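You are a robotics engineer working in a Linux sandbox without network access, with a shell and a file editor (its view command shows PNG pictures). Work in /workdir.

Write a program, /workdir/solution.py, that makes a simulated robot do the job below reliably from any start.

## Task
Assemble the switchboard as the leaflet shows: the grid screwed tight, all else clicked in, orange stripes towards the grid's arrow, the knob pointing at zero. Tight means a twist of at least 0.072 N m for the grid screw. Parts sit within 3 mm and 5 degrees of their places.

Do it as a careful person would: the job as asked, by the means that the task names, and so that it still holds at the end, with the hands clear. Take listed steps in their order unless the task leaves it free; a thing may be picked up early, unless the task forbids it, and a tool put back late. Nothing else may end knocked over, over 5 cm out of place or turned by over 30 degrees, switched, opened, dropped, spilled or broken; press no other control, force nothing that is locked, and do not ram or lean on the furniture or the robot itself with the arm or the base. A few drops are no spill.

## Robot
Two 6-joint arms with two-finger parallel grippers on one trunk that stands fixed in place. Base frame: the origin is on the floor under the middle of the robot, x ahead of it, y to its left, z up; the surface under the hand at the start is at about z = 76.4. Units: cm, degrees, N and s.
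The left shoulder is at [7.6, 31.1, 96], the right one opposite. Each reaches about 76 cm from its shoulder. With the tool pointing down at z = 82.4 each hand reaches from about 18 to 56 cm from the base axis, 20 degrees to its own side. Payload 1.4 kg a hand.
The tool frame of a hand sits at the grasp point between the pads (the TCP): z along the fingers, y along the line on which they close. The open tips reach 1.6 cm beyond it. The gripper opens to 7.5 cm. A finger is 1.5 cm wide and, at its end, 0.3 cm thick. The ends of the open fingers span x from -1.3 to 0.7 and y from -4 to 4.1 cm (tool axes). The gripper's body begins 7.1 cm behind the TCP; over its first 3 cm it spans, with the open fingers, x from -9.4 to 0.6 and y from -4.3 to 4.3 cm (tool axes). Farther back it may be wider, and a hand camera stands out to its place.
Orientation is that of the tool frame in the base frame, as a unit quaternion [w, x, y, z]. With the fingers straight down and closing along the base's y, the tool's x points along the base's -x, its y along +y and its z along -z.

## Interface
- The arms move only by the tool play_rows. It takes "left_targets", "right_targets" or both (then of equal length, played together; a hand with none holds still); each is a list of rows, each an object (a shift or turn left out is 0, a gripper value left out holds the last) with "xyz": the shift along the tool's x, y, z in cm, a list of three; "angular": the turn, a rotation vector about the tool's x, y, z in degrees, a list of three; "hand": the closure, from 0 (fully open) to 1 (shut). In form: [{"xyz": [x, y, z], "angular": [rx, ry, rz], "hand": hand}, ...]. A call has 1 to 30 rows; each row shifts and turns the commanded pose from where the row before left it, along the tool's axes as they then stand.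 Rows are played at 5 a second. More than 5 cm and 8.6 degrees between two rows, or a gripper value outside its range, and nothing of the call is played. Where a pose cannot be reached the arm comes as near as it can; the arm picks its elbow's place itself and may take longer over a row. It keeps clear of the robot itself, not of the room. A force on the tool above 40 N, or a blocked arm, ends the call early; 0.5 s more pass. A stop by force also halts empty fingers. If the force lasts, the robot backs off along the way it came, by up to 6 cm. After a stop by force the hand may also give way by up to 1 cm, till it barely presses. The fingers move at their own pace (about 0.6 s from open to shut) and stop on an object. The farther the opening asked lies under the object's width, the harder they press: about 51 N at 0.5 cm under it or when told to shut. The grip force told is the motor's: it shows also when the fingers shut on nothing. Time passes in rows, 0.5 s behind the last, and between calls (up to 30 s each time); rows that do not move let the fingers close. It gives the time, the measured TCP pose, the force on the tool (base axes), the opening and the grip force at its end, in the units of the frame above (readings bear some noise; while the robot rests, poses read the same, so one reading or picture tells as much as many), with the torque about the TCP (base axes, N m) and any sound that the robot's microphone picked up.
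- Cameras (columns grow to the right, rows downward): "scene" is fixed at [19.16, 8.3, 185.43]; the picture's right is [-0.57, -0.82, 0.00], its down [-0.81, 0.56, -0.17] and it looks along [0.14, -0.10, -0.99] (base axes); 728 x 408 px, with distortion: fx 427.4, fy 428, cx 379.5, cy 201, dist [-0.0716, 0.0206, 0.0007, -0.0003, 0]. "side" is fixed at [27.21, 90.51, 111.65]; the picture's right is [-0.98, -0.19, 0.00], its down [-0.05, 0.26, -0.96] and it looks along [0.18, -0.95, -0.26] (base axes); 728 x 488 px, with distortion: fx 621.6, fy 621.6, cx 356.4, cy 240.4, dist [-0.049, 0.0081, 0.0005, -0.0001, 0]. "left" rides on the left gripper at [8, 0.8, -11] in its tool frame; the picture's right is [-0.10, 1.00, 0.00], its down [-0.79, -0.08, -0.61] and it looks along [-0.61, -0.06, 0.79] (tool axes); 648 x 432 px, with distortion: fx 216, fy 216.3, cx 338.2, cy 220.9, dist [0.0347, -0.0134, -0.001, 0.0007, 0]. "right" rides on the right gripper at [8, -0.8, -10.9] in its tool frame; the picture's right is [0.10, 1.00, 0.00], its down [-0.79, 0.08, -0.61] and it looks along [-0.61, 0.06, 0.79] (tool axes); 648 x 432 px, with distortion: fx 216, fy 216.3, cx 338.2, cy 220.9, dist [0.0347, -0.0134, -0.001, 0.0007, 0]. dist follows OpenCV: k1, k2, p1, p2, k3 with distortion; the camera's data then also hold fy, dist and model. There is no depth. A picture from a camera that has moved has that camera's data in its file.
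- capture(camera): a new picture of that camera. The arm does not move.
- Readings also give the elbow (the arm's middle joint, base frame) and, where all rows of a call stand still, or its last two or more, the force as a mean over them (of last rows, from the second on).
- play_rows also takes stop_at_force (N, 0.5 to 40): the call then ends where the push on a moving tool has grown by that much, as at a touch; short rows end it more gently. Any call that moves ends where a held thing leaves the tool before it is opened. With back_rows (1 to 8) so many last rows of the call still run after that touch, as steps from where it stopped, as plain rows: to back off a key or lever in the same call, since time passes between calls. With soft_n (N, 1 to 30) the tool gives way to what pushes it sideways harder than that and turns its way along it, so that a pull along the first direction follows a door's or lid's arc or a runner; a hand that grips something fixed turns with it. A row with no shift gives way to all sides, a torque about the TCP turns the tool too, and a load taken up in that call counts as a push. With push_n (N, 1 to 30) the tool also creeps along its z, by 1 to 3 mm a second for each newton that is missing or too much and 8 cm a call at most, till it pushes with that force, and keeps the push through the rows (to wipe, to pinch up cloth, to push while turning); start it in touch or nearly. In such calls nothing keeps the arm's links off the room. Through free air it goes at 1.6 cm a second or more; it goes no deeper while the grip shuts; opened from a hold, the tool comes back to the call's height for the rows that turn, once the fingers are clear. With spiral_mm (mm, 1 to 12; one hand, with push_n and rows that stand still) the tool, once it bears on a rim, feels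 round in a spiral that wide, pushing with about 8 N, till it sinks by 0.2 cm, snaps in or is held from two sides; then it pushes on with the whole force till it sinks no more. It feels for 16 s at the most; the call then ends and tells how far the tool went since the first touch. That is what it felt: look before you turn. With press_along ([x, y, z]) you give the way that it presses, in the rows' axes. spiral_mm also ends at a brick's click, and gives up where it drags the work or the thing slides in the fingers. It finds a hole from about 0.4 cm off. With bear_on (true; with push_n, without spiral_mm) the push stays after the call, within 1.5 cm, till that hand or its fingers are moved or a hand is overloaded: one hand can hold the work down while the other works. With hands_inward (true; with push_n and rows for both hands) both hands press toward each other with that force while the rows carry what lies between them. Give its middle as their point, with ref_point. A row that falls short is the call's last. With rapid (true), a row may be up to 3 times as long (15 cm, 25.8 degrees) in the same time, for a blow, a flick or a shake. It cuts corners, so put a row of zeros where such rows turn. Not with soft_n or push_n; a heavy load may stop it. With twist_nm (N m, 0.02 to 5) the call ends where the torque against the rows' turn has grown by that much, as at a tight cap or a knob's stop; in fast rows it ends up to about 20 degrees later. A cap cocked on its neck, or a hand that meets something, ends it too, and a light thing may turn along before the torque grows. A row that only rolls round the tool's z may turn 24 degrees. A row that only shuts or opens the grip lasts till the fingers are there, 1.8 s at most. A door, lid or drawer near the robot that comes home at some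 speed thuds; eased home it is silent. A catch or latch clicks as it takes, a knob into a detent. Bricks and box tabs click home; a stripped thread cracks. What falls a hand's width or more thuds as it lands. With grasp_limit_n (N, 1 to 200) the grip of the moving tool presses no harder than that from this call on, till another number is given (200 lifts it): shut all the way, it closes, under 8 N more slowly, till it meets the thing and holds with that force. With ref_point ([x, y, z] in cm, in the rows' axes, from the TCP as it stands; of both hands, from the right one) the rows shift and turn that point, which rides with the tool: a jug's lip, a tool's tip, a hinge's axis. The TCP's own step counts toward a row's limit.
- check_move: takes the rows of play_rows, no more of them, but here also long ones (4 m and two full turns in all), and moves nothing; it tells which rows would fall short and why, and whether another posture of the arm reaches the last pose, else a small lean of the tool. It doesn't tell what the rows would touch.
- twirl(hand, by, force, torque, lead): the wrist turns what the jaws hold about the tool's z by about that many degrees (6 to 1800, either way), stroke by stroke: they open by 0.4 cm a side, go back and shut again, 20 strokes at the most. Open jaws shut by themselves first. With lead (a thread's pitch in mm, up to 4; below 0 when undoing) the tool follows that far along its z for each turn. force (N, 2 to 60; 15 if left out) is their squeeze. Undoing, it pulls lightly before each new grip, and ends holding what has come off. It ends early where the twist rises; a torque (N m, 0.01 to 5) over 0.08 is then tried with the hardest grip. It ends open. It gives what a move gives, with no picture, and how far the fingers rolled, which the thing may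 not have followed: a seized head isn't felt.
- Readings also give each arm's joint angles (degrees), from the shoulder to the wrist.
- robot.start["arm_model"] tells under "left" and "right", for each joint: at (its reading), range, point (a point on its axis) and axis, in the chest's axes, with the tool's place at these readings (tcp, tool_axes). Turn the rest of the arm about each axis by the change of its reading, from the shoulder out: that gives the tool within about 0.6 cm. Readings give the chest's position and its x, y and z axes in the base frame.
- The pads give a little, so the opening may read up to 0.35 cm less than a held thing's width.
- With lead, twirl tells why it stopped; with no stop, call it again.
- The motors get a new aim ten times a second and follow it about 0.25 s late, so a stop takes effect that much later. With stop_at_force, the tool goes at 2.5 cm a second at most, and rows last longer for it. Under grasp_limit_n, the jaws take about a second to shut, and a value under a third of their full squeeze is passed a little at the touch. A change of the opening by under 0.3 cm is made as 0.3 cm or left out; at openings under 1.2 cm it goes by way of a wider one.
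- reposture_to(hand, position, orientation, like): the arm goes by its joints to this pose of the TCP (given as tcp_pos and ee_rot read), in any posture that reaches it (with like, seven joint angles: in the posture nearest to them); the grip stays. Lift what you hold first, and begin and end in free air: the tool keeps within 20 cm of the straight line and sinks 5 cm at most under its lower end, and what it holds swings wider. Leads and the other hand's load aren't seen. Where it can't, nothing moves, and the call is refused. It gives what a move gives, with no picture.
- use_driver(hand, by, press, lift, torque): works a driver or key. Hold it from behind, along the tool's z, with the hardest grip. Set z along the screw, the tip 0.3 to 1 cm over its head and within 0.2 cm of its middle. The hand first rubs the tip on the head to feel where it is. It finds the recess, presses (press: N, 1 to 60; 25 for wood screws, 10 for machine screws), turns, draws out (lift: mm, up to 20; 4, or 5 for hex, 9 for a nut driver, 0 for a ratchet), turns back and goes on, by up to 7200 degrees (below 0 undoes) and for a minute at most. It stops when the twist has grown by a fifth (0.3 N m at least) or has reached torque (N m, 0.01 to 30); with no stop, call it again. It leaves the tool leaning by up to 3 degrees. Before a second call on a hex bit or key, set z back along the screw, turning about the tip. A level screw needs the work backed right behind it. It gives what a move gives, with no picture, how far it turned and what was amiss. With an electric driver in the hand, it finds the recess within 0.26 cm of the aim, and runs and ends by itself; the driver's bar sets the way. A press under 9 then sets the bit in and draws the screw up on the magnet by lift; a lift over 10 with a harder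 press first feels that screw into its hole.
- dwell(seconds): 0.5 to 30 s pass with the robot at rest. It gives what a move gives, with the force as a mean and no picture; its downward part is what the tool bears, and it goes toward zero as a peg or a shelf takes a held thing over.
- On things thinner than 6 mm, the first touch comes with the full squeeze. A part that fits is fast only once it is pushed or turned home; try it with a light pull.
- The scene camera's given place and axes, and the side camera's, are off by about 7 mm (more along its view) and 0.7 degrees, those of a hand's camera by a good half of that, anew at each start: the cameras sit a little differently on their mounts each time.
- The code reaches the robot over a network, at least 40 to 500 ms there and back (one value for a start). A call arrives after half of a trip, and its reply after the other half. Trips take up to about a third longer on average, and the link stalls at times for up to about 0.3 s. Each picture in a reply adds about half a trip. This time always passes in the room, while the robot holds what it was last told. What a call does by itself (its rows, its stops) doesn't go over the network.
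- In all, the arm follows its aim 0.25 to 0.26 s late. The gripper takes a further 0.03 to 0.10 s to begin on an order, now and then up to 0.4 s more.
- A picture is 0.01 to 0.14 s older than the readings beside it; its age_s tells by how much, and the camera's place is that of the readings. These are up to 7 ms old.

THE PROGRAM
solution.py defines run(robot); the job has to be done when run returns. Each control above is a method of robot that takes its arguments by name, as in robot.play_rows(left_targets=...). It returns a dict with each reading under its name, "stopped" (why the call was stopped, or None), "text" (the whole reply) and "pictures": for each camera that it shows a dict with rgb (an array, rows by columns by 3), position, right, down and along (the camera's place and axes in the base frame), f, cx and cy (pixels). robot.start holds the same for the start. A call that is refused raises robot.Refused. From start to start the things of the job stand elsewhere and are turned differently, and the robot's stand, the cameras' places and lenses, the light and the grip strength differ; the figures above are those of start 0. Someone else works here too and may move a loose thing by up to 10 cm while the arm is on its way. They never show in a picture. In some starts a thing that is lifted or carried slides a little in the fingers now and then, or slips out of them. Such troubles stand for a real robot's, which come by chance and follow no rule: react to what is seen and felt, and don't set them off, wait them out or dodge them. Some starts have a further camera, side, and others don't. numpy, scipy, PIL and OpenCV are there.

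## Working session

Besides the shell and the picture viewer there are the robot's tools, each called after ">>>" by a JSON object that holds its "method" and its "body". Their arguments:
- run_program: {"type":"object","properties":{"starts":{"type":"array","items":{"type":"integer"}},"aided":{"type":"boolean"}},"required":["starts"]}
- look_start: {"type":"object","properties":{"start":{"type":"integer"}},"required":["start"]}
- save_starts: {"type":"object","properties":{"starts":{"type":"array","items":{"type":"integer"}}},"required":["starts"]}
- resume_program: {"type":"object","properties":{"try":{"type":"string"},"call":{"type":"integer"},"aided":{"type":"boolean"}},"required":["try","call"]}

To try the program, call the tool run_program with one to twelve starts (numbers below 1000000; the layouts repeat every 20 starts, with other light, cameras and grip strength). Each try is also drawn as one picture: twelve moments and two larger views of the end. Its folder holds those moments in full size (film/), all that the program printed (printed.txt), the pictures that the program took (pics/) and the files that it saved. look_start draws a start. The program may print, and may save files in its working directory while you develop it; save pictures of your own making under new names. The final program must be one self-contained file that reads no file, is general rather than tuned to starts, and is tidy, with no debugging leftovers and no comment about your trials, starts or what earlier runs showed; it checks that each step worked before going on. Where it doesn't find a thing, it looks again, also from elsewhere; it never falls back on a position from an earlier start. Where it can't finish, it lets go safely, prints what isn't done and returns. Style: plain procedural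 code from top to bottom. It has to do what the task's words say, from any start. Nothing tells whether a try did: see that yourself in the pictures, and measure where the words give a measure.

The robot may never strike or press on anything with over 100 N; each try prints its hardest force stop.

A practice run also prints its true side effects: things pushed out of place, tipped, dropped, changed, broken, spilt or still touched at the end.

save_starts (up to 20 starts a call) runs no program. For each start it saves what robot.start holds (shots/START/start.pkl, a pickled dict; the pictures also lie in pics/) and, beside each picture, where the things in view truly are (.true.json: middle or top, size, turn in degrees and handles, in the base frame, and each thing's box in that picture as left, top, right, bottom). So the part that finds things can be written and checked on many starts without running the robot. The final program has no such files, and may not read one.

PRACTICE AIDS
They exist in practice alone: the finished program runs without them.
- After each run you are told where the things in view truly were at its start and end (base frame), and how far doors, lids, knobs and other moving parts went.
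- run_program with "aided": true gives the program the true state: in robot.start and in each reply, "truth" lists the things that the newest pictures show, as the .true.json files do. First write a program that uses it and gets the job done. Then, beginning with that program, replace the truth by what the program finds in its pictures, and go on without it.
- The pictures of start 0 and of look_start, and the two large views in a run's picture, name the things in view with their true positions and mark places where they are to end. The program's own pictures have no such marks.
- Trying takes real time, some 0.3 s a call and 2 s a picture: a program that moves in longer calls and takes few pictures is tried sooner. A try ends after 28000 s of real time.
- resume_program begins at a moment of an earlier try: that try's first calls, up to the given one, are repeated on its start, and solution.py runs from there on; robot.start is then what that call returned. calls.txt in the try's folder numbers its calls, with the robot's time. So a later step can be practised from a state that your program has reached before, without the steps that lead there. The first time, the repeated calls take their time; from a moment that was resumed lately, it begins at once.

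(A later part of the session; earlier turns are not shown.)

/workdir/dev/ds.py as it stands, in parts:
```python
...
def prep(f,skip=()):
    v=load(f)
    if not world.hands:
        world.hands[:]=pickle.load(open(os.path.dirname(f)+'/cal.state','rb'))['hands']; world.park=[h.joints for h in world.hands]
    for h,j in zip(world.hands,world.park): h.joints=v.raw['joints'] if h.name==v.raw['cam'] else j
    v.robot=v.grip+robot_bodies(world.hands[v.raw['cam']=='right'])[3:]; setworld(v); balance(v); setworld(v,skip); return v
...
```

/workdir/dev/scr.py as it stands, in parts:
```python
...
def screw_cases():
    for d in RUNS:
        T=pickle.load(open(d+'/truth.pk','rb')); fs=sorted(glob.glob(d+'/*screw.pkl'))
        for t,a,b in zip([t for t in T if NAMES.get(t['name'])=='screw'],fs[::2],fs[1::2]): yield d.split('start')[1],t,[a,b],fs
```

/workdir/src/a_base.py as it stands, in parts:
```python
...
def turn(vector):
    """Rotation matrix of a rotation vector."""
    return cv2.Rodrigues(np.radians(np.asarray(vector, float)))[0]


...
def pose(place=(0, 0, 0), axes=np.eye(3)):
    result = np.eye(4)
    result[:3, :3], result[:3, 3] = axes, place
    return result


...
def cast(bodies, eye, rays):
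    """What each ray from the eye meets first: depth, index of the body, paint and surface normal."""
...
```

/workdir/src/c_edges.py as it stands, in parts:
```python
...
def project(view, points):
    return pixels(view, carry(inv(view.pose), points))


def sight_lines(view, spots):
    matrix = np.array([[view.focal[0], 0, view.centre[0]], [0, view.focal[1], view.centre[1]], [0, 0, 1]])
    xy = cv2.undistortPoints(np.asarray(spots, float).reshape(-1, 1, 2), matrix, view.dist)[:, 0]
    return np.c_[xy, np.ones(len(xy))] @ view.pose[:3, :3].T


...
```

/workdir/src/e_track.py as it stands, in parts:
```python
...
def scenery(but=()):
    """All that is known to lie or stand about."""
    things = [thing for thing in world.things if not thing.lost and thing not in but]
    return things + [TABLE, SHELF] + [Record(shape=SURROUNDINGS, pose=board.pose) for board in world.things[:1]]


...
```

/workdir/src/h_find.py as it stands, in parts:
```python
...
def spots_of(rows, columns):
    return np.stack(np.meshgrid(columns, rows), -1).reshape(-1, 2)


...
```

```bash
cd /workdir && cat src/h_find.py
```

```text
# ---------------------------------------------------------------- telling from colours what lies where
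# A tone is a paint as it looks on a top face (even index) or on a side face (odd index).

TO_TONE = np.array([[1 / 3, 1 / 3, 1 / 3], [1, -1, 0], [0, 1, -1]])
TONES = (COLOURS @ TO_TONE.T)[:, None] + [(0, 0, 0), (-0.42, 0.07, 0.08)]
TONE_LEEWAYS = np.hypot(LEEWAYS[:, None], [(0, 0, 0), (0.045, 0.2, 0.25)])
TONES[PAINT["steel"]], TONE_LEEWAYS[PAINT["steel"]] = TONES[PAINT["steel"], 0] + (0, 0.02, 0.02), LEEWAYS[PAINT["steel"]]
TONES, TONE_LEEWAYS = TONES.reshape(-1, 3).astype(np.float32), TONE_LEEWAYS.reshape(-1, 3).astype(np.float32)


def tone_of(paint, normal):
    return 2 * paint + (normal[..., 2] < 0.55)


def spots_of(rows, columns):
    return np.stack(np.meshgrid(columns, rows), -1).reshape(-1, 2)


def balance(view):
    """Take out the camera's colour cast and the uneven light, by what the board and the cloth look like."""
    rows, columns = (np.arange(4, size, 9) for size in view.rgb.shape[:2])
    paint = cast(view.robot + scenery(), view.pose[:3, 3], sight_lines(view, spots_of(rows, columns)))[2]
    off = (np.log(view.rgb[np.ix_(rows, columns)].reshape(-1, 3) + 6) - COLOURS[paint]) @ TO_TONE.T
    grounds = [some for some in (paint == PAINT["wood"], paint == PAINT["cloth"]) if some.sum() > 40]
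    if not grounds:
        return
    usual = np.mean([np.median(off[some], axis=0) for some in grounds], axis=0)
    plain = np.any(grounds, axis=0) & (np.abs(off - usual) < (0.8, 0.08, 0.1)).all(1)
    sums = cv2.GaussianBlur(np.c_[plain * (off - usual)[:, 0], plain].reshape(len(rows), -1, 2), (0, 0), 4.5)
    light = cv2.resize(sums[..., 0] / (sums[..., 1] + 0.02), view.rgb.shape[1::-1])[..., None]
    view.rgb = np.maximum((view.rgb + 6) * np.exp(-light - inv(TO_TONE) @ usual) - 6, 0).astype(np.float32)


def evidence(view, bodies, window=None, stride=1):
    """For each tone and pixel: how much better the tone explains the pixel than the bodies known to be there."""
    size = np.array(view.rgb.shape[1::-1])
    low, high = (np.zeros(2, int), size) if window is None else np.clip(np.rint(window).astype(int), 0, size)
    columns, rows = (np.arange(min(a, c - 2), max(b, min(a, c - 2) + 2), stride) for a, b, c in zip(low, high, size))
    rays = sight_lines(view, spots_of(rows, columns))
    depth, which, paint, normal = cast(view.robot + bodies, view.pose[:3, 3], rays)
    rgb = cv2.GaussianBlur(view.rgb, (0, 0), 0.5 * stride)[np.ix_(rows, columns)] + 6
    light, red, green = np.moveaxis(np.log(rgb) @ TO_TONE.T.astype(np.float32), -1, 0)
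    grain = (1.2 * np.exp(-light)) ** 2
    tones, (hue, brighter, darker) = TONES.T[:, :, None, None], TONE_LEEWAYS.T[:, :, None, None]
    step = light - tones[0]
    likeness = np.exp(-0.5 * ((step / np.where(step > 0, brighter, darker)) ** 2
                              + ((red - tones[1]) ** 2 + 0.6 * (green - tones[2]) ** 2) / (hue ** 2 + grain)))
    known, expected = tone_of(paint, normal).reshape(light.shape), np.zeros_like(light)
    near = np.ones((1 + 2 * (2 // stride),) * 2, np.uint8)
    for tone in np.unique(known):
        alike = likeness[tone]
        if tone == 2 * PAINT["cloth"]:
            alike = np.maximum(alike, 0.6 * likeness[2 * PAINT["leaf"]])
        expected = np.maximum(expected, alike * cv2.dilate(np.uint8(known == tone), near))
    border = cv2.morphologyEx(np.uint8(known // 2), cv2.MORPH_GRADIENT, np.ones((3, 3), np.uint8)) > 0
    gains = np.log((likeness + 0.08) / (np.maximum(expected, 0.15 * border) + 0.08))
    ground, cloth = (cv2.erode(np.uint8(np.isin(known // 2, [PAINT[name] for name in names])), near) > 0
                     for names in (("wood", "cloth"), ("cloth",)))
    grey = np.clip((0.052 - red + 0.31 * green) / 0.022, -2, 2) - cloth * np.clip((green - 0.1) / 0.02, 0, 4)
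    gains[2 * PAINT["steel"]:][:2] = np.where(ground, grey, 0.5 * gains[2 * PAINT["steel"]])
    blind = np.isin(paint, (PAINT["other"], PAINT["paper"])) | (which < len(view.robot))
    gains[:, cv2.dilate(np.uint8(blind.reshape(light.shape)), near) > 0] = 0
    return Record(view=view, low=np.array([columns[0], rows[0]]), stride=stride, gains=gains,
                  depth=depth.reshape(light.shape).astype(np.float32), rays=rays.reshape(light.shape + (3,)))


def window_round(view, point, radius):
    corners = project(view, point + radius * lattice((-1, 1), (-1, 1), (-0.7, 0.7)))
    return np.array([corners.min(0) - 3, corners.max(0) + 3])


def spread_directions(count):
    height, angle = np.linspace(-1, 1, 2 * count + 1)[1::2], np.arange(count) * np.pi * (3 - np.sqrt(5))
    return np.c_[np.sqrt(1 - height ** 2)[:, None] * np.c_[np.cos(angle), np.sin(angle)], height]


DIRECTIONS = spread_directions(120)
STRIP_HEIGHT = 0.55


def skin_of(shape, count=700):
    """Points spread over a solid's surface, with their normals, areas and paints, and from where each one shows."""
    if hasattr(shape, "skin"):
        return shape.skin
    hulls, found = [ConvexHull(part.corners) for part in shape.pieces], []
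    cell = sum(hull.area for hull in hulls) / count
    for part, hull in zip(shape.pieces, hulls):
        triangles = hull.points[hull.simplices]
        areas = np.cumsum(norm(np.cross(triangles[:, 1] - triangles[:, 0], triangles[:, 2] - triangles[:, 0]), axis=1)) / 2
        index = np.arange(max(30, int(areas[-1] / cell)))
        at = np.searchsorted(areas, (index + 0.5) / len(index) * areas[-1])
        shares = (index[:, None] * (0.754878, 0.569840) + 0.5) % 1
        shares = np.where(shares.sum(1, keepdims=True) > 1, 1 - shares, shares)
        points = triangles[at, 0] + np.einsum("nk,nkj->nj", shares, triangles[at, 1:] - triangles[at, :1])
        found.append(np.c_[points, hull.equations[at, :3], np.full((len(at), 2), (areas[-1] / len(at), part.paint))])
    found, body = np.vstack(found), [Record(shape=shape, pose=np.eye(4))]
    outside = found[:, :3] + 0.015 * found[:, 3:6]
    shows = np.array([cast(body, 100 * way, outside - 100 * way)[0] > 1 for way in DIRECTIONS])
    keep = np.random.default_rng(0).permutation(np.flatnonzero(shows.any(0)))
    found = found[keep].astype(np.float32)
    shape.skin = Record(point=found[:, :3], normal=found[:, 3:6], area=found[:, 6], paint=found[:, 7].astype(int),
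                        shows=shows[:, keep] | (DIRECTIONS @ found[:, 3:6].T < 0.1))
    return shape.skin


def support(shape, frames, evidences, share=1.0):
    """For each pose of the solid: the evidence summed over the pixels that it would cover, and how many they are."""
    skin = skin_of(shape)
    some = slice(int(len(skin.point) * share))
    total, covered = np.zeros(len(frames)), np.zeros(len(frames))
    tone = 2 * skin.paint[some] + (frames[:, 2, :3].astype(np.float32) @ skin.normal[some].T < 0.55)
    for each in evidences:
        to_camera = (inv(each.view.pose) @ frames).astype(np.float32)
        local = np.swapaxes(to_camera[:, :3, :3] @ skin.point[some].T + to_camera[:, :3, 3:], 1, 2)
        eye = -np.einsum("nij,ni->nj", to_camera[:, :3, :3], to_camera[:, :3, 3])
        facing = np.maximum(eye @ skin.normal[some].T - (skin.normal * skin.point).sum(1)[some], 0)
        depth = np.maximum(local[..., 2], 2)
        column, row = np.moveaxis(np.rint((pixels(each.view, local) - each.low) / each.stride).astype(int), -1, 0)
        height, width = each.depth.shape
        inside = (column >= 0) & (column < width) & (row >= 0) & (row < height) & (depth > 2)
        at = np.where(inside, row * width + column, 0)
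        shows = skin.shows[((eye - shape.middle) @ DIRECTIONS.T).argmax(1), some]
        area = (inside & shows & (depth < each.depth.ravel()[at] + 0.4)) * facing * skin.area[some] / depth ** 3
        area *= each.view.focal.prod() / share
        total += (area * each.gains.ravel()[tone * (height * width) + at]).sum(1)
        covered += area.sum(1)
    return total, covered


# How each kind can lie: the turns from upright about its own x and y.
SIDES, ENDS, OVER = [(90, 0, 0), (-90, 0, 0)], [(0, 90, 0), (0, -90, 0)], [(180, 0, 0)]
RESTS = {kind: [turn(vector) for vector in [(0, 0, 0)] + others] for kinds, others in (
    (("box", "grid", "plate", "driver"), []),
    (("rocker", "indicator", "fuse", "socket", "regulator"), SIDES + OVER + ENDS),
    (("knob",), SIDES[:1] + OVER), (("screw",), [(35, 0, 0), (78, 0, 0), (110, 0, 0)] + OVER)) for kind in kinds}


def relief(bodies, centre, radius, cell=0.15):
    """A function that tells how high the bodies reach at places round the centre."""
    steps, eye = np.arange(-radius, radius, cell), np.r_[centre[:2], 5000.0]
    depth = cast([body for body in bodies if body is not SHELF], eye, lattice(steps, steps, [TABLE_Z - eye[2]]))[0]
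    heights = (eye[2] + (TABLE_Z - eye[2]) * depth).reshape(len(steps), -1)

    def height_at(places):
        index = np.clip(np.rint((places[..., :2] - centre[:2] + radius) / cell).astype(int), 0, len(steps) - 1)
        return heights[index[..., 0], index[..., 1]]

    return height_at


def laid_down(shape, middles, axes, height_at, kind=None):
    """Poses of the solid with its middle over these places, let down till it touches. An upright screw is in a hole."""
    feet = np.vstack([shape.corners[::1 + len(shape.corners) // 40], skin_of(shape).point[:40]]) - shape.middle
    feet = feet @ np.swapaxes(axes, 1, 2)
    heights = (height_at(middles[:, None, :2] + feet[..., :2]) - feet[..., 2]).max(1)
    heights -= STRIP_HEIGHT * (axes[:, 2, 2] > 0.96) * (kind == "screw")
    return poses(np.c_[middles[:, :2], heights] - axes @ shape.middle, axes)


def rough_poses(body, seed, evidences, height_at):
    """Of many resting poses round the seed: the best upright one, and the best few with another rest or yaw."""
    shape, rests = body.shape, np.array(RESTS[body.kind])
    steps = shape.radius * (np.linspace(-0.45, 0.45, 4) if shape.radius < 6 else np.linspace(-0.7, 0.7, 12))
    rest, yaw, x, y = lattice(range(len(rests)), range(0, 360, 15), steps, steps).T
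    axes, skin = turns(2, yaw) @ rests[rest.astype(int)], skin_of(shape)
    bulk = np.average(skin.point, axis=0, weights=skin.area) - shape.middle
    frames = laid_down(shape, seed[:2] + np.c_[x, y] - (axes @ bulk)[:, :2], axes, height_at, body.kind)
    total, best = support(shape, frames, evidences, 0.2)[0], []
    for allowed in (rest == 0, True, True, True)[:2 + len(rests) // 2]:
        at = np.where(allowed, total, -np.inf).argmax()
        best.append(frames[at])
        total[(rest == rest[at]) & ((np.abs(wrap(yaw - yaw[at])) < 50) | (body.kind == "knob"))] = -np.inf
    return best


def polish(body, frame, evidences, height_at, doubts, rounds=6, count=120, share=0.5):
    """Move a resting pose till it has the most support. Returns it, its support and the pixels covered."""
    shape, random = body.shape, np.random.default_rng(0)
    mean, spread, middle = np.zeros(6), np.diag(doubts), carry(frame, shape.middle)
    for _ in range(rounds):
        twists = mean + np.vstack([np.zeros(6), random.normal(size=(count, 6)) @ spread.T])
        axes = Rotation.from_rotvec(np.radians(twists[:, 3:])).as_matrix() @ frame[:3, :3]
        frames = laid_down(shape, middle + twists[:, :3], axes, height_at, body.kind)
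        frames[:, 2, 3] += twists[:, 2]
        total, covered = support(shape, frames, evidences, share)
        tilt = np.abs(axes[:, 2] @ np.array(RESTS[body.kind])[:, 2].T).max(1)
        order = np.argsort(covered.mean() * (twists[:, 2] ** 2 + 1.5 * (1 - tilt)) - total)
        best = twists[order[:count // 8]]
        mean, spread = best.mean(0), root_of(0.8 * np.cov(best.T) + 0.25 * spread @ spread.T)
    total, covered = support(shape, frames[order[:1]], evidences)
    return Record(kind=body.kind, shape=shape, pose=frames[order[0]], total=total[0], covered=covered[0])


def best_poses(body, seed, evidences, height_at):
    """The best supported pose near the seed, and the upright one too if it is not far behind."""
    tilt = 0.3 if body.shape.radius > 6 else 14 if body.kind == "screw" else 6
    doubts = np.array([min(0.15 * body.shape.radius, 0.9)] * 2 + [0.1, tilt, tilt, 7])
    found = [polish(body, frame, evidences, height_at, doubts, 4, 64, 0.35)
             for frame in rough_poses(body, seed, evidences, height_at)]
    best = max(found, key=lambda each: each.total)
    kept = [best] + found[:1] * int(best.pose[2, 2] < 0.9 and found[0].total > 0.7 * best.total)
    return [polish(body, each.pose, evidences, height_at, 0.5 * doubts) for each in kept if each.total > 0]


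def seeds_of(wanted, evidences, count):
    """The places where the most of the wanted bodies' paints shows unexplained."""
    radius = np.mean([body.shape.radius for body in wanted])
    paints = np.unique(np.concatenate([body.shape.paints for body in wanted]))
    cell, corner = min(0.4, radius / 4), np.array([5.0, -75.0])
    heap, seen = np.zeros((2, int(88 / cell), int(150 / cell)), np.float32)
    for each in evidences:
        gain = each.gains[np.r_[2 * paints, 2 * paints + 1]].max(0)
        depth = np.minimum(each.depth, 200) + min(0.45 * radius, 1.6) / np.minimum(each.rays[..., 2], -0.2)
        cells = ((each.view.pose[:2, 3] + each.rays[..., :2] * depth[..., None] - corner) / cell).astype(int)
        good = (gain != 0) & (depth < 45) & ((cells >= 0) & (cells < heap.shape)).all(-1)
        np.add.at(heap, tuple(cells[good].T), np.maximum(gain[good] - 0.5, 0))
        np.add.at(seen, tuple(cells[good].T), 1)
    heap, seen = (cv2.GaussianBlur(each, (0, 0), 0.42 * radius / cell) for each in (heap, seen))
    heap, seeds = heap / (seen + 0.25), []
    while len(seeds) < count and heap.max() > 0.05:
        row, column = np.unravel_index(heap.argmax(), heap.shape)
        seeds.append(np.r_[corner + cell * (np.array([row, column]) + 0.5), BOARD_Z + 0.3 * min(radius, 4)])
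        cv2.circle(heap, (int(column), int(row)), int(1.15 * radius / cell), 0, -1)
    return seeds


def covered_by(body, each):
    """The pixels of an evidence that the body would cover, with its depth and tone at each."""
    rays, eye = each.rays.reshape(-1, 3), each.view.pose[:3, 3]
    near = np.flatnonzero(norm(np.cross(unit(rays), middle_of(body) - eye), axis=1) < body.shape.radius)
    depth, _, paint, normal = cast([body], eye, rays[near])
    met = depth < each.depth.ravel()[near] + 0.4
    return near[met], depth[met], tone_of(paint, normal)[met]


def exact_support(body, evidences):
    """Like support, but pixel by pixel, so that small markings tell."""
    total, covered = 0.0, 0
    for each in evidences:
        at, _, tone = covered_by(body, each)
        total += each.gains.reshape(len(TONES), -1)[tone, at].sum() * each.stride ** 2
        covered += len(at) * each.stride ** 2
    return total, covered


def explain(evidences, body):
    """What a body that has been found covers is no evidence for others."""
    for each in evidences:
        mask = np.zeros(each.depth.shape, np.uint8)
        mask.ravel()[covered_by(body, each)[0]] = 1
        each.gains[:, cv2.dilate(mask, np.ones((3, 3), np.uint8)) > 0] = 0


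def fit_outline(body, views, others, doubts):
    """Refine a body's pose from its edges in pictures whose cameras' poses are known. Returns the share found."""
    start, pivot, root, state = body.pose, middle_of(body), np.diag(doubts), np.zeros(6)
    marks = [(view, edge_points(view, [body], view.robot + others, 4)) for view in views]
    marks, found = [(view, each) for view, each in marks if len(each.body)], []
    for reach in (4, 3, 2) if marks else ():
        measured = []
        for view, each in marks:
            local, spots, across = place_marks(view, [body], each)
            measured.append(edge_responses(view, spots, across, each.step, reach)
                            + (mark_slopes(view, local, across, pivot) @ root,))
        state, _, found = best_move(*map(np.concatenate, zip(*measured)), state, reach / 3)
        body.pose = nudged(start, root @ state, pivot)
    return np.sum(found) / (len(found) + 3)


def pose_doubts(body):
    tilt = 0.3 if body.shape.radius > 6 else 7 if body.kind == "screw" else 3
    return np.array([0.2, 0.2, 0.08, tilt, tilt, max(tilt, 12 / body.shape.radius)])


VARIANTS = dict(grid=(180,), rocker=(180,), socket=(90, 180, 270), regulator=(90, 180, 270), knob=range(8, 360, 8))


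def turned_right(offer, evidences, others):
    """Of the poses that share the offer's outline, the one that its markings speak for."""
    views, variants = [each.view for each in evidences], []
    fit_outline(offer, views, others, pose_doubts(offer))
    frames = [offer.pose] + [nudged(offer.pose, np.r_[0, 0, 0, 180 * offer.pose[:3, 0]], middle_of(offer))] * (offer.kind == "knob")
    for frame, yaw in itertools.product(frames, (0, *VARIANTS.get(offer.kind, ()))):
        variant = Record(kind=offer.kind, shape=offer.shape, pose=frame @ flat(0, 0, 0, yaw))
        if offer.kind in ("socket", "regulator"):
            fit_outline(variant, views, others, pose_doubts(offer))
        variant.total, variant.covered = exact_support(variant, evidences)
        variants.append(variant)
    best = max(variants, key=lambda variant: variant.total + 4 * variant.pose[2, 2] * np.sqrt(offer.covered) * (offer.kind == "knob"))
    best.share = fit_outline(best, views, others, pose_doubts(offer))
    return best


def convincing(offer):
    return offer.share > (0.2 if offer.kind == "driver" else 0.35) and offer.total > 0.25 * offer.covered + 3 * np.sqrt(offer.covered) + 5


def offers_at(seed, wanted, evidences, bodies):
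    """The best pose near the seed for each of the wanted kinds, from the pictures that show the most there."""
    probe = Record(shape=SHAPES["knob"], pose=pose(seed))
    near = [each for each in evidences if in_picture(each.view, carry(inv(each.view.pose), seed), -20)]
    near = sorted(near, key=lambda each: -np.count_nonzero(each.gains[0].ravel()[covered_by(probe, each)[0]]))[:3]
    height_at = relief(bodies, seed, 2 + 1.8 * max(body.shape.radius for body in wanted), 0.2)
    offers = [offer for body in {body.kind: body for body in wanted}.values() if near
              for offer in best_poses(body, seed, near, height_at) if offer.total > 0.2 * offer.covered]
    least = 0.5 * max((offer.total for offer in offers), default=0)
    offers = [turned_right(offer, near, bodies) for offer in offers if offer.total > least]
    world.offers += offers
    return [offer for offer in offers if convincing(offer)]


def search(wanted, evidences, bodies, seeds):
    """Where the wanted bodies lie, as pairs of a body and its find, shared out so as to have the most support."""
    sites = []
    world.offers = []
    for seed in seeds:
        for offer in offers_at(seed, wanted, evidences, bodies):
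            same = [site for site in sites if norm(middle_of(site[0]) - middle_of(offer)) < 0.75 * offer.shape.radius]
            same[0].append(offer) if same else sites.append([offer])
        if sum(max(offer.share for offer in site) > 0.7 for site in sites) >= len(wanted):
            break
    best = [[max((offer for offer in site if offer.kind == body.kind), key=worth, default=None) for site in sites]
            for body in wanted]
    table = np.array([[worth(offer) for offer in row] for row in best]).reshape(len(wanted), -1)
    return [(wanted[a], best[a][b]) for a, b in zip(*linear_sum_assignment(-table)) if best[a][b] is not None]


def worth(offer):
    return 0 if offer is None else offer.total * offer.share
```

```bash
cd /workdir && cat dev/env.py dev/xp.py dev/fake.py dev/ds.py dev/t14.py dev/t18.py dev/scr.py lg
```

```text
import os
os.environ.setdefault('OPENBLAS_NUM_THREADS','1')
import glob as _g
for _f in sorted(_g.glob('/workdir/src/*.py')): exec(compile(open(_f).read(),_f,'exec'))
import pickle, json, time, sys, glob
def quat(q): return Rotation.from_quat([q[1],q[2],q[3],q[0]]).as_matrix()
def draw(view,bodies,others=(),s=2,fit=True,gamma=0.75):
    im=(255*(np.clip(view.rgb[...,::-1],0,255)/255)**gamma).astype('u1'); im=cv2.resize(im,None,fx=s,fy=s,interpolation=cv2.INTER_CUBIC)
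    m=edge_points(view,list(bodies),list(others),2.5)
    if len(m.body):
        l,sp,ac=place_marks(view,list(bodies),m)
        st,pk,ex=edge_responses(view,sp,ac,m.step,2)
        ok=((np.abs(ex)<0.9)&pk&(st>0.35)).any(1)
        for p,o in zip(sp,ok):
            cv2.circle(im,tuple(int(v) for v in ((p+0.5)*s-0.5)*16),int(10 if s<4 else 16),(0,255,0) if o else (255,0,255),-1,cv2.LINE_AA,4)
    return im
def tile(ims,cols,out='/workdir/v/t.png'):
    H=max(i.shape[0] for i in ims);W=max(i.shape[1] for i in ims)
    ims=[np.pad(i,((0,H-i.shape[0]),(0,W-i.shape[1]),(0,0))) for i in ims]
    while len(ims)%cols: ims.append(np.zeros_like(ims[0]))
    cv2.imwrite(out,np.vstack([np.hstack(ims[i:i+cols]) for i in range(0,len(ims),cols)]))
def label(im,t):
    im=np.ascontiguousarray(im); cv2.putText(im,t,(4,16),0,0.5,(0,0,0),3,cv2.LINE_AA); cv2.putText(im,t,(4,16),0,0.5,(0,255,255),1,cv2.LINE_AA); return im
NAMES={'surface box':'box','module grid':'grid','grid screw':'screw','rocker switch module':'rocker','red indicator module':'indicator','black fuse module':'fuse','three-pin module':'socket','fan regulator module':'regulator','regulator knob':'knob','face plate':'plate','switchboard kit board':'board'}
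def truth_bodies(truth):
    out=[]
    for t in truth:
        k=NAMES.get(t['name'])
        if not k: continue
        sh=SHAPES[k]; c=np.array(t['centre'],float)
        if k=='board': out.append(Record(kind=k,shape=sh,pose=flat(c[0],c[1],BOARD_Z,t['yaw']+90),tilt=0)); continue
        R=turn((0,0,t['yaw']+90))
        if t['tilt']>5: R=R@turn((t['tilt'],0,0))
        out.append(Record(kind=k,shape=sh,pose=pose(c-R@sh.middle,R),tilt=t['tilt']))
    return out
def start_truth(s):
    th={}
    for f in glob.glob(f'/workdir/shots/{s%20}/pics/*.true.json')+glob.glob(f'/workdir/shots/{s%20+20}/pics/*.true.json'):
        for t in json.load(open(f))['things']: 
            if not any(o['name']==t['name'] and norm(np.subtract(o.get('centre',0),t.get('centre',0)))<.6 for o in th.values()): th[len(th)]=t
    T=list(th.values()); names=[t['name'] for t in T]
    if 'switchboard kit board' not in names:
        b=T[names.index('surface box')]; a=np.radians(b['yaw']+90); T.append(dict(name='switchboard kit board',centre=[b['centre'][0]+5.5*np.cos(a),b['centre'][1]+5.5*np.sin(a),77.2],yaw=b['yaw'],tilt=0))
    return T
# experiment helpers (aided)
from env import *
import env
np.set_printoptions(suppress=True,linewidth=190,precision=2)
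X=Record(n=0,truth=[])
class Spy:
    def __init__(s,r): s.r=r; s.start=r.start; s.Refused=r.Refused; s.calls=0
    def __getattr__(s,k):
        f=getattr(s.r,k)
        def g(**kw):
            o=f(**kw); s.calls+=1
            if 'truth' in o: X.truth=o['truth']
            X.last=o
            if o.get('stopped'): print('    stopped:',o['stopped'])
            extra=[l for l in o['text'].split('\n') if l and not l.startswith(('time:','left_','right_','chest','left joints','right joints'))]
            if extra and k!='capture': print('    said:',' | '.join(extra)[:600])
            return o
        return g
def begin(robot,state=None):
    sys.stdout=open('log.txt','w',buffering=1)
    spy=Spy(robot)
    if state:
        w=pickle.load(open(state,'rb')); world.__dict__.update(w); world.robot=spy; note(robot.start if 'left_tcp_pos' in robot.start else spy.dwell(seconds=0.5)); spy.calls=w['calls']
        for t in world.things: t.shape=SHAPES[t.kind]
    else:
        meet_robot(spy); X.truth=robot.start.get('truth',[])
    return world.hands
def save(name):
    pickle.dump({k:v for k,v in world.__dict__.items() if k not in('robot','reply')}|dict(calls=world.robot.calls),open(name+'.state','wb')); print('== state',name,'call',world.robot.calls)
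def from_truth(s):
    for b in truth_bodies(start_truth(s)):
        if b.tilt<5: add_thing(b.kind,b.pose,np.array([.05,.05,.02,.05,.05,.4])*(0.3 if b.kind=='board' else 1))
def the(kind): return [t for t in world.things if t.kind==kind]
def tr(kind):
    return [(t['centre'],t['yaw'],t['tilt']) for t in X.truth if NAMES.get(t['name'])==kind]
def snap(cam,name):
    p=world.robot.capture(camera=cam)['pictures'][cam]; X.n+=1
    pickle.dump(dict(pic=p,cam=cam,truth=X.truth),open(f'{X.n:02d}{name}.pkl','wb'))
def see(hand,name='',show=None):
    v=take_view(hand); t0=tool_of(hand); B=[t for t in world.things if not t.lost and t.kind!='screw']
    n,sh=fit_things(v,B); X.n+=1
    print(f'  see {X.n:02d}{name}',hand.name,' '.join(f'{b.kind}:{a}/{s:.2f}' for b,a,s in zip(B,n,sh) if a>25),'corr',twist_between(t0,tool_of(hand)))
    if show: print('     truth',show.kind,tr(show.kind),'est',middle_of(show),round(yaw_of(show.pose)-90,1),round(angle_between(show.pose[:3,2],UP),1))
    pickle.dump(dict(pic=X.last['pictures'][hand.name],cam=hand.name,truth=X.truth,pose=v.pose,things=[(t.kind,t.pose) for t in world.things],tool=tool_of(hand),width=hand.width),open(f'{X.n:02d}{name}.pkl','wb'))
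    return v
def fly(hand,goal,z=None):
    a=tool_of(hand); z=max(a[2,3],goal[2,3],90) if z is None else z
    def up(T):
        for zz in np.arange(z,T[2,3],-1.):
            U=shifted(T,(0,0,zz-T[2,3]))
            if joint_room(joints_for(hand,U))>1: return U
        return T
    A,B=up(a),up(goal); qa,qb=joints_for(hand,A),joints_for(hand,B)
    k=int(np.abs(qa-qb).max()/20)+1; mid=[true_pose(hand,qa+(qb-qa)*i/k) for i in range(1,k)]
    if joint_room(joints_for(hand,goal))<0: print('  !! unreachable',joints_for(hand,goal))
    slide(hand,A,*mid,B,goal); st(hand,goal,'fly')
def st(hand,goal=None,name=''):
    print(f"  {name} t={world.reply['time']:.0f} {hand.name} at",tool_of(hand)[:3,3],*(['miss',twist_between(goal,tool_of(hand))] if goal is not None else []),'F',hand.force,'T',hand.torque,'w',hand.width,'g',hand.squeeze)
def shake(things,about,s,a):
    d=np.zeros((len(world.doubt),3))
    for t in things: d[t.slot]=(lever(middle_of(t)-about)*[s,s,0,0,0,a])[:,[0,1,5]]
    world.doubt+=d@d.T
# a kinematic stand-in for the robot, for checking planning code without the simulator
from xp import *
class Fake:
    class Refused(Exception): pass
    def __init__(s,n):
        s.start=pickle.load(open(f'/workdir/shots/{n}/start.pkl','rb')); s.start['truth']=start_truth(n); s.r=dict(s.start); s.r['text']=''; s.r['stopped']=None; s.rows=0
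    def play_rows(s,**kw):
        r=dict(s.r)
        for h in('left','right'):
            T=pose(r[h+'_tcp_pos'],quat(r[h+'_ee_rot']))
            for row in kw.get(h+'_targets',[]):
                assert norm(row.get('xyz',0))<=5 and norm(row.get('angular',0))<=8.6
                T=T@pose(row.get('xyz',(0,0,0)),turn(row.get('angular',(0,0,0)))); r['time']=round(r['time']+.2,1)
                if 'hand' in row: r[h+'_width']=7.5*(1-row['hand'])
            r[h+'_tcp_pos']=T[:3,3]; r[h+'_ee_rot']=np.roll(Rotation.from_matrix(T[:3,:3]).as_quat(),1)
        r['time']+=.5; s.r=r; return r
def fresh(n):
    world.hands.clear(); world.things.clear(); world.doubt=np.zeros((0,0)); meet_robot(Fake(n)); return world.hands
from env import *
np.set_printoptions(suppress=True,linewidth=190,precision=2)
RUNS=sorted(glob.glob('/workdir/runs/01[56]_start*'),key=lambda d:int(d.split('start')[1]))
def load(f):
    p=pickle.load(open(f,'rb')); v=make_view(p['pic']); v.name=os.path.basename(f)[:-4]; v.raw=p
    if 'pose' in p:
        v.pose=p['pose']; t=p['tool']; v.things=[Record(kind=k,shape=SHAPES[k],pose=q) for k,q in p['things']]
        v.grip=[Record(shape=PALM,pose=t)]+[Record(shape=FINGERS[i],pose=t@flat(0,s*p['width']/2,0)) for i,s in((0,1),(1,-1))]
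    return v
def setworld(v,skip=(),driver=True):
    world.things[:]=[Record(kind=t.kind,shape=t.shape,pose=t.pose,lost=False,holder=None) for t in sorted(v.things,key=lambda t:t.kind!='board') if t.kind not in skip and t.kind!='screw']
def prep(f,skip=()):
    v=load(f)
    if not world.hands:
        world.hands[:]=pickle.load(open(os.path.dirname(f)+'/cal.state','rb'))['hands']; world.park=[h.joints for h in world.hands]
    for h,j in zip(world.hands,world.park): h.joints=v.raw['joints'] if h.name==v.raw['cam'] else j
    v.robot=v.grip+robot_bodies(world.hands[v.raw['cam']=='right'])[3:]; setworld(v); balance(v); setworld(v,skip); return v
def judge(o,T):
    c=middle_of(o); tt=[t for t in T if NAMES.get(t['name'],'driver' if 'driver' in t['name'] else 0)==o.kind]
    if not tt: return '?'
    t=min(tt,key=lambda t:norm(c-t['centre'])); tilt=angle_between(o.pose[:3,2],UP); per=180 if o.kind in('fuse','indicator','box','plate') else 360
    dy=wrap(yaw_of(o.pose)-90-t['yaw'],per) if not(o.kind=='screw' or t['tilt']>45) else 0
    bad=norm(c-t['centre'])>.6 or abs(tilt-t['tilt'])>20 or abs(dy)>12
    return f"{'!!' if bad else ''}{o.kind[:3]} {norm(c-t['centre']):.1f}/{tilt-t['tilt']:.0f}/{dy:.0f} g{o.total/max(o.covered,1):.1f} s{getattr(o,'share',0):.1f}"
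from ds import *
ims=[]
for d in RUNS:
    T=pickle.load(open(d+'/truth.pk','rb')); out=[]; t0=time.time()
    fs=sorted(f for f in glob.glob(d+'/*.pkl') if 'survey' not in f and 'scene' not in f)
    TT=[t for t in T if NAMES.get(t['name']) in('screw','fuse','indicator','socket','regulator','knob')]
    if len(fs)!=2*len(TT): print('skip',d); continue
    for t,a,b in zip(TT,fs[::2],fs[1::2]):
        k=NAMES[t['name']]
        if len(sys.argv)>1 and k not in sys.argv[1:]: continue
        V=[prep(f,{k}) for f in(a,b)]; c=np.array(t['centre'])+(.4,-.3,0); body=Record(kind=k,shape=SHAPES[k])
        E=[evidence(v,scenery(),window_round(v,c,body.shape.radius+2)) for v in V]
        got=search([body],E,scenery(),[c])
        if not got: out.append('!!no '+k+str([judge(o,T) for o in world.offers])); o=None
        else:
            o=got[0][1]; out.append(judge(o,T))
        for v in V:
            im=draw(v,[o],v.robot+scenery(),4) if o else cv2.resize(v.rgb[...,::-1].clip(0,255).astype('u1'),None,fx=4,fy=4,interpolation=cv2.INTER_CUBIC)
            R=int(body.shape.radius*14+12)*4; x,y=(project(v,np.array(t['centre']))*4).astype(int); im=np.pad(im,((R,R),(R,R),(0,0)))[max(y,0):y+2*R,max(x,0):x+2*R]
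            ims.append(label(cv2.resize(im,(190,190),interpolation=cv2.INTER_AREA),d.split('start')[1]))
    print(d.split('start')[1],f'{time.time()-t0:.1f}s',*out,sep=' | ')
tile(ims,10)
from scr import *
ims=[];rows=[[],[],[]]
for s,t,fs,_ in screw_cases():
    if s in('0','2'): continue
    for f in fs:
        v=prep(f); x,y=project(v,np.array(t['centre'])).astype(int); R=22
        c=np.pad(cv2.GaussianBlur(v.rgb,(0,0),.6),((R,R),(R,R),(0,0)),mode='edge')[y:y+2*R,x:x+2*R]; l=np.log(c+6)
        rg,gb=l[...,0]-l[...,1],l[...,1]-l[...,2]
        g=lambda a:cv2.cvtColor(np.clip(a*255,0,255).astype('u1'),cv2.COLOR_GRAY2BGR)
        for r,i in zip(rows,(c[...,::-1].clip(0,255).astype('u1'),g(.75-(rg-.31*gb)/.16),g(.9-gb/.5))): r.append(cv2.resize(i,(120,120),interpolation=cv2.INTER_CUBIC))
for k in range(0,len(rows[0]),16):
    for r in rows: ims+=r[k:k+16]
tile(ims,16)
from ds import *
def screw_cases():
    for d in RUNS:
        T=pickle.load(open(d+'/truth.pk','rb')); fs=sorted(glob.glob(d+'/*screw.pkl'))
        for t,a,b in zip([t for t in T if NAMES.get(t['name'])=='screw'],fs[::2],fs[1::2]): yield d.split('start')[1],t,[a,b],fs
#!/bin/bash
# show a run's log compactly
f=$(ls -d /workdir/runs/$1*/log.txt | head -1)
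sed -E -e 's/, \(\[62.7, -11.0, 77.2\], -62.0, 180\)//' -e 's/ (rocker|regulator|knob|plate|socket|board):[0-9]+\/[0-9.]+//g' -e '/said: stopped in row/d' $f | cut -c1-${2:-260}
```

```bash
cd /workdir/dev && python t18.py && python -c "
from scr import *
for s,t,fs,_ in screw_cases(): print(s,t['centre'],t['tilt'],t['yaw'],t.get('size'))
"
```

```text
0 [63.5, 2.2, 78.1] 0 -90.0 [0.9, 0.9, 1.6]
0 [63.5, -2.2, 78.1] 0 -90.0 [0.9, 0.9, 1.6]
2 [63.1, -16.0, 78.1] 0 -89.0 [0.9, 0.9, 1.6]
2 [63.2, -20.4, 78.1] 0 -89.0 [0.9, 0.9, 1.6]
4 [53.9, 2.7, 78.1] 0 -90.0 [0.9, 0.9, 1.6]
4 [53.9, -1.7, 78.1] 0 -90.0 [0.9, 0.9, 1.6]
5 [58.7, -14.8, 77.6] 78 -9.0 [0.9, 0.9, 1.6]
5 [58.5, -22.2, 78.1] 0 -90.0 [0.9, 0.9, 1.6]
8 [63.0, -14.7, 77.2] 180 -21.0 [0.9, 0.9, 1.6]
8 [63.8, -21.9, 77.1] 113 79.0 [0.9, 0.9, 1.6]
9 [67.3, -4.6, 77.2] 30 -45.0 [0.9, 0.9, 1.6]
9 [63.5, -7.2, 78.1] 0 -90.0 [0.9, 0.9, 1.6]
10 [63.7, -19.5, 77.1] 108 -1.0 [0.9, 0.9, 1.6]
10 [61.7, -26.9, 77.6] 78 37.0 [0.9, 0.9, 1.6]
15 [71.7, -17.4, 77.6] 78 55.0 [0.9, 0.9, 1.6]
15 [67.9, -26.5, 77.6] 78 -89.0 [0.9, 0.9, 1.6]
16 [55.8, -21.6, 77.6] 78 64.0 [0.9, 0.9, 1.6]
16 [52.2, -24.1, 77.6] 78 -132.0 [0.9, 0.9, 1.6]
19 [56.4, 3.6, 77.2] 180 74.0 [0.9, 0.9, 1.6]
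19 [57.7, -1.9, 76.7] 78 -49.0 [0.9, 0.9, 1.6]
```

View /workdir/v/t.png

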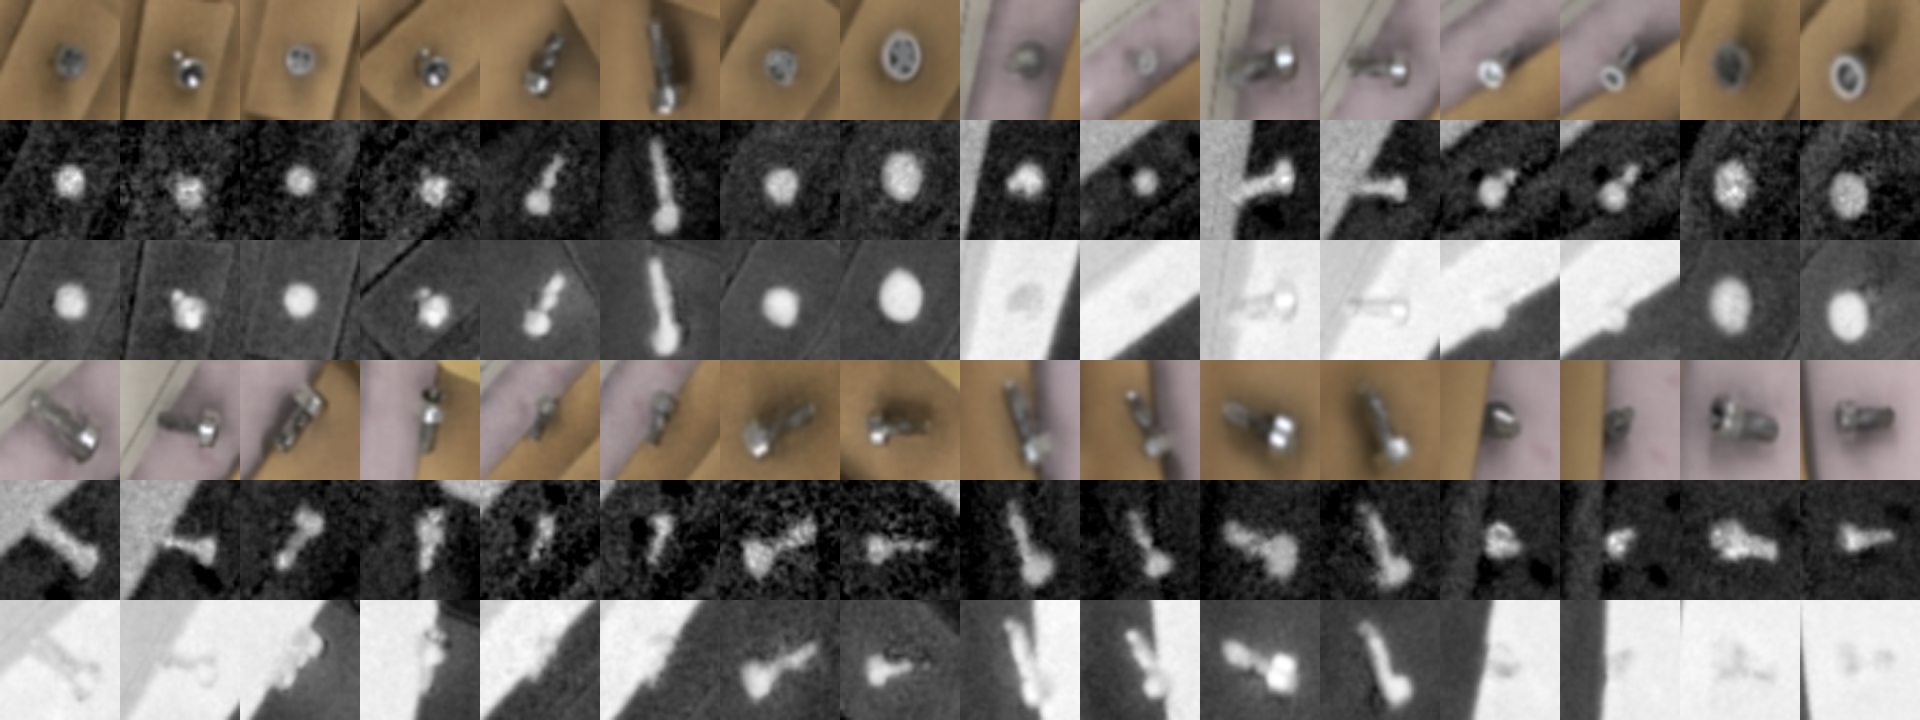

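```bash
cd /workdir/dev && cat > t19.py <<'E'
from scr import *
from scipy.optimize import least_squares
def cover(P,mid,axis,eye,rays,blur):
    R,r,hz,L=P
    d=((mid-eye)@rays.T/ (rays*rays).sum(1))[:,None]+np.linspace(-.9,.9,37)
    p=eye+rays[:,None]*d[...,None]-mid; z=p@axis; rho=norm(p-z[...,None]*axis,axis=-1)
    def cyl(rad,a,b):
        u,v=rho-rad,np.abs(z-(a+b)/2)-(b-a)/2
        return np.minimum(np.maximum(u,v),0)+np.hypot(np.maximum(u,0),np.maximum(v,0))
    s=np.minimum(cyl(R,L/2-hz,L/2),cyl(r,-L/2,L/2)).min(1)
    return 1/(1+np.exp(s/blur))
cases=[]
for s,t,fs,_ in screw_cases():
    if t['tilt'] not in(78,): continue
    c=np.array(t['centre']); obs=[]
    for f in fs:
        v=prep(f); x,y=project(v,c).astype(int); R=17
        sp=spots_of(np.arange(y-R,y+R),np.arange(x-R,x+R)); rays=sight_lines(v,sp)
        l=np.log(cv2.GaussianBlur(v.rgb,(0,0),.5)[sp[:,1],sp[:,0]]+6); u=l[:,0]-l[:,1]-.31*(l[:,1]-l[:,2])
        paint=cast(v.robot+scenery(),v.pose[:3,3],rays)[2]; ok=np.isin(paint,(PAINT['wood'],PAINT['cloth']))
        obs.append((v,rays,1-u/np.median(u[ok]),ok,norm(c-v.pose[:3,3])))
    def model(x,P):
        ax=turn((0,0,x[3]))@turn((0,x[4],0))@UP
        return [x[9]*cover(P,c+x[:3],ax,v.pose[:3,3]+v.pose[:3,:2]@x[5+2*i:7+2*i],rays,x[10]*d/216) for i,(v,rays,m,ok,d) in enumerate(obs)]
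    def res(x,free=False):
        P=x[11:] if free else (.43,.21,.38,1.58)
        return np.r_[np.concatenate([(a-o[2])*o[3] for a,o in zip(model(x,P),obs)]),x[5:9]*5,x[2]*10,(x[4]-78)*.2]
    best=min((least_squares(res,np.r_[0,0,0,a,78,0,0,0,0,1,.7],x_scale=[.1,.1,.1,10,10,.1,.1,.1,.1,.1,.1],max_nfev=8) for a in range(0,360,90)),key=lambda r:r.cost)
    r=least_squares(res,np.r_[best.x,.43,.21,.38,1.58],args=(True,),x_scale=[.1,.1,.1,10,10]+[.1]*10,max_nfev=15)
    print(s,t['yaw'],r.x[:5],'off',r.x[5:9],'gain,blur',r.x[9:11],'shape',r.x[11:],[round(o[4]) for o in obs],round(r.cost,1))
E
python t19.py
```

```text
5 -9.0 [ -0.07   0.05   0.01 117.89  77.23] off [-0.07  0.    0.06 -0.04] gain,blur [1.03 0.62] shape [0.28 0.12 0.43 1.45] [17, 17] 11.1
10 37.0 [ -0.01   0.06  -0.01 268.27  76.42] off [ 0.09  0.06 -0.12 -0.02] gain,blur [0.86 0.56] shape [0.33 0.17 0.46 1.53] [17, 17] 15.3
15 55.0 [  0.12   0.02  -0.   287.88  77.49] off [-0.02  0.01  0.01 -0.01] gain,blur [0.97 0.65] shape [0.29 0.13 0.44 1.45] [21, 21] 27.6
15 -89.0 [ 0.03  0.09  0.01 39.48 78.26] off [ 0.01  0.05  0.03 -0.06] gain,blur [0.92 0.56] shape [0.32 0.11 0.38 1.55] [17, 17] 28.7
16 64.0 [  0.08  -0.1    0.   295.57  77.79] off [ 0.02  0.03 -0.02 -0.03] gain,blur [0.98 0.73] shape [0.33 0.12 0.43 1.49] [17, 17] 13.0
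16 -132.0 [ 0.08 -0.04  0.01 -5.09 78.27] off [ 0.08  0.   -0.05 -0.04] gain,blur [0.91 0.64] shape [0.35 0.15 0.43 1.44] [17, 17] 14.0
19 -49.0 [  0.1    0.04   0.   184.68  75.94] off [ 0.01 -0.05 -0.02  0.04] gain,blur [0.94 0.48] shape [0.29 0.15 0.47 1.35] [17, 21] 11.2
```

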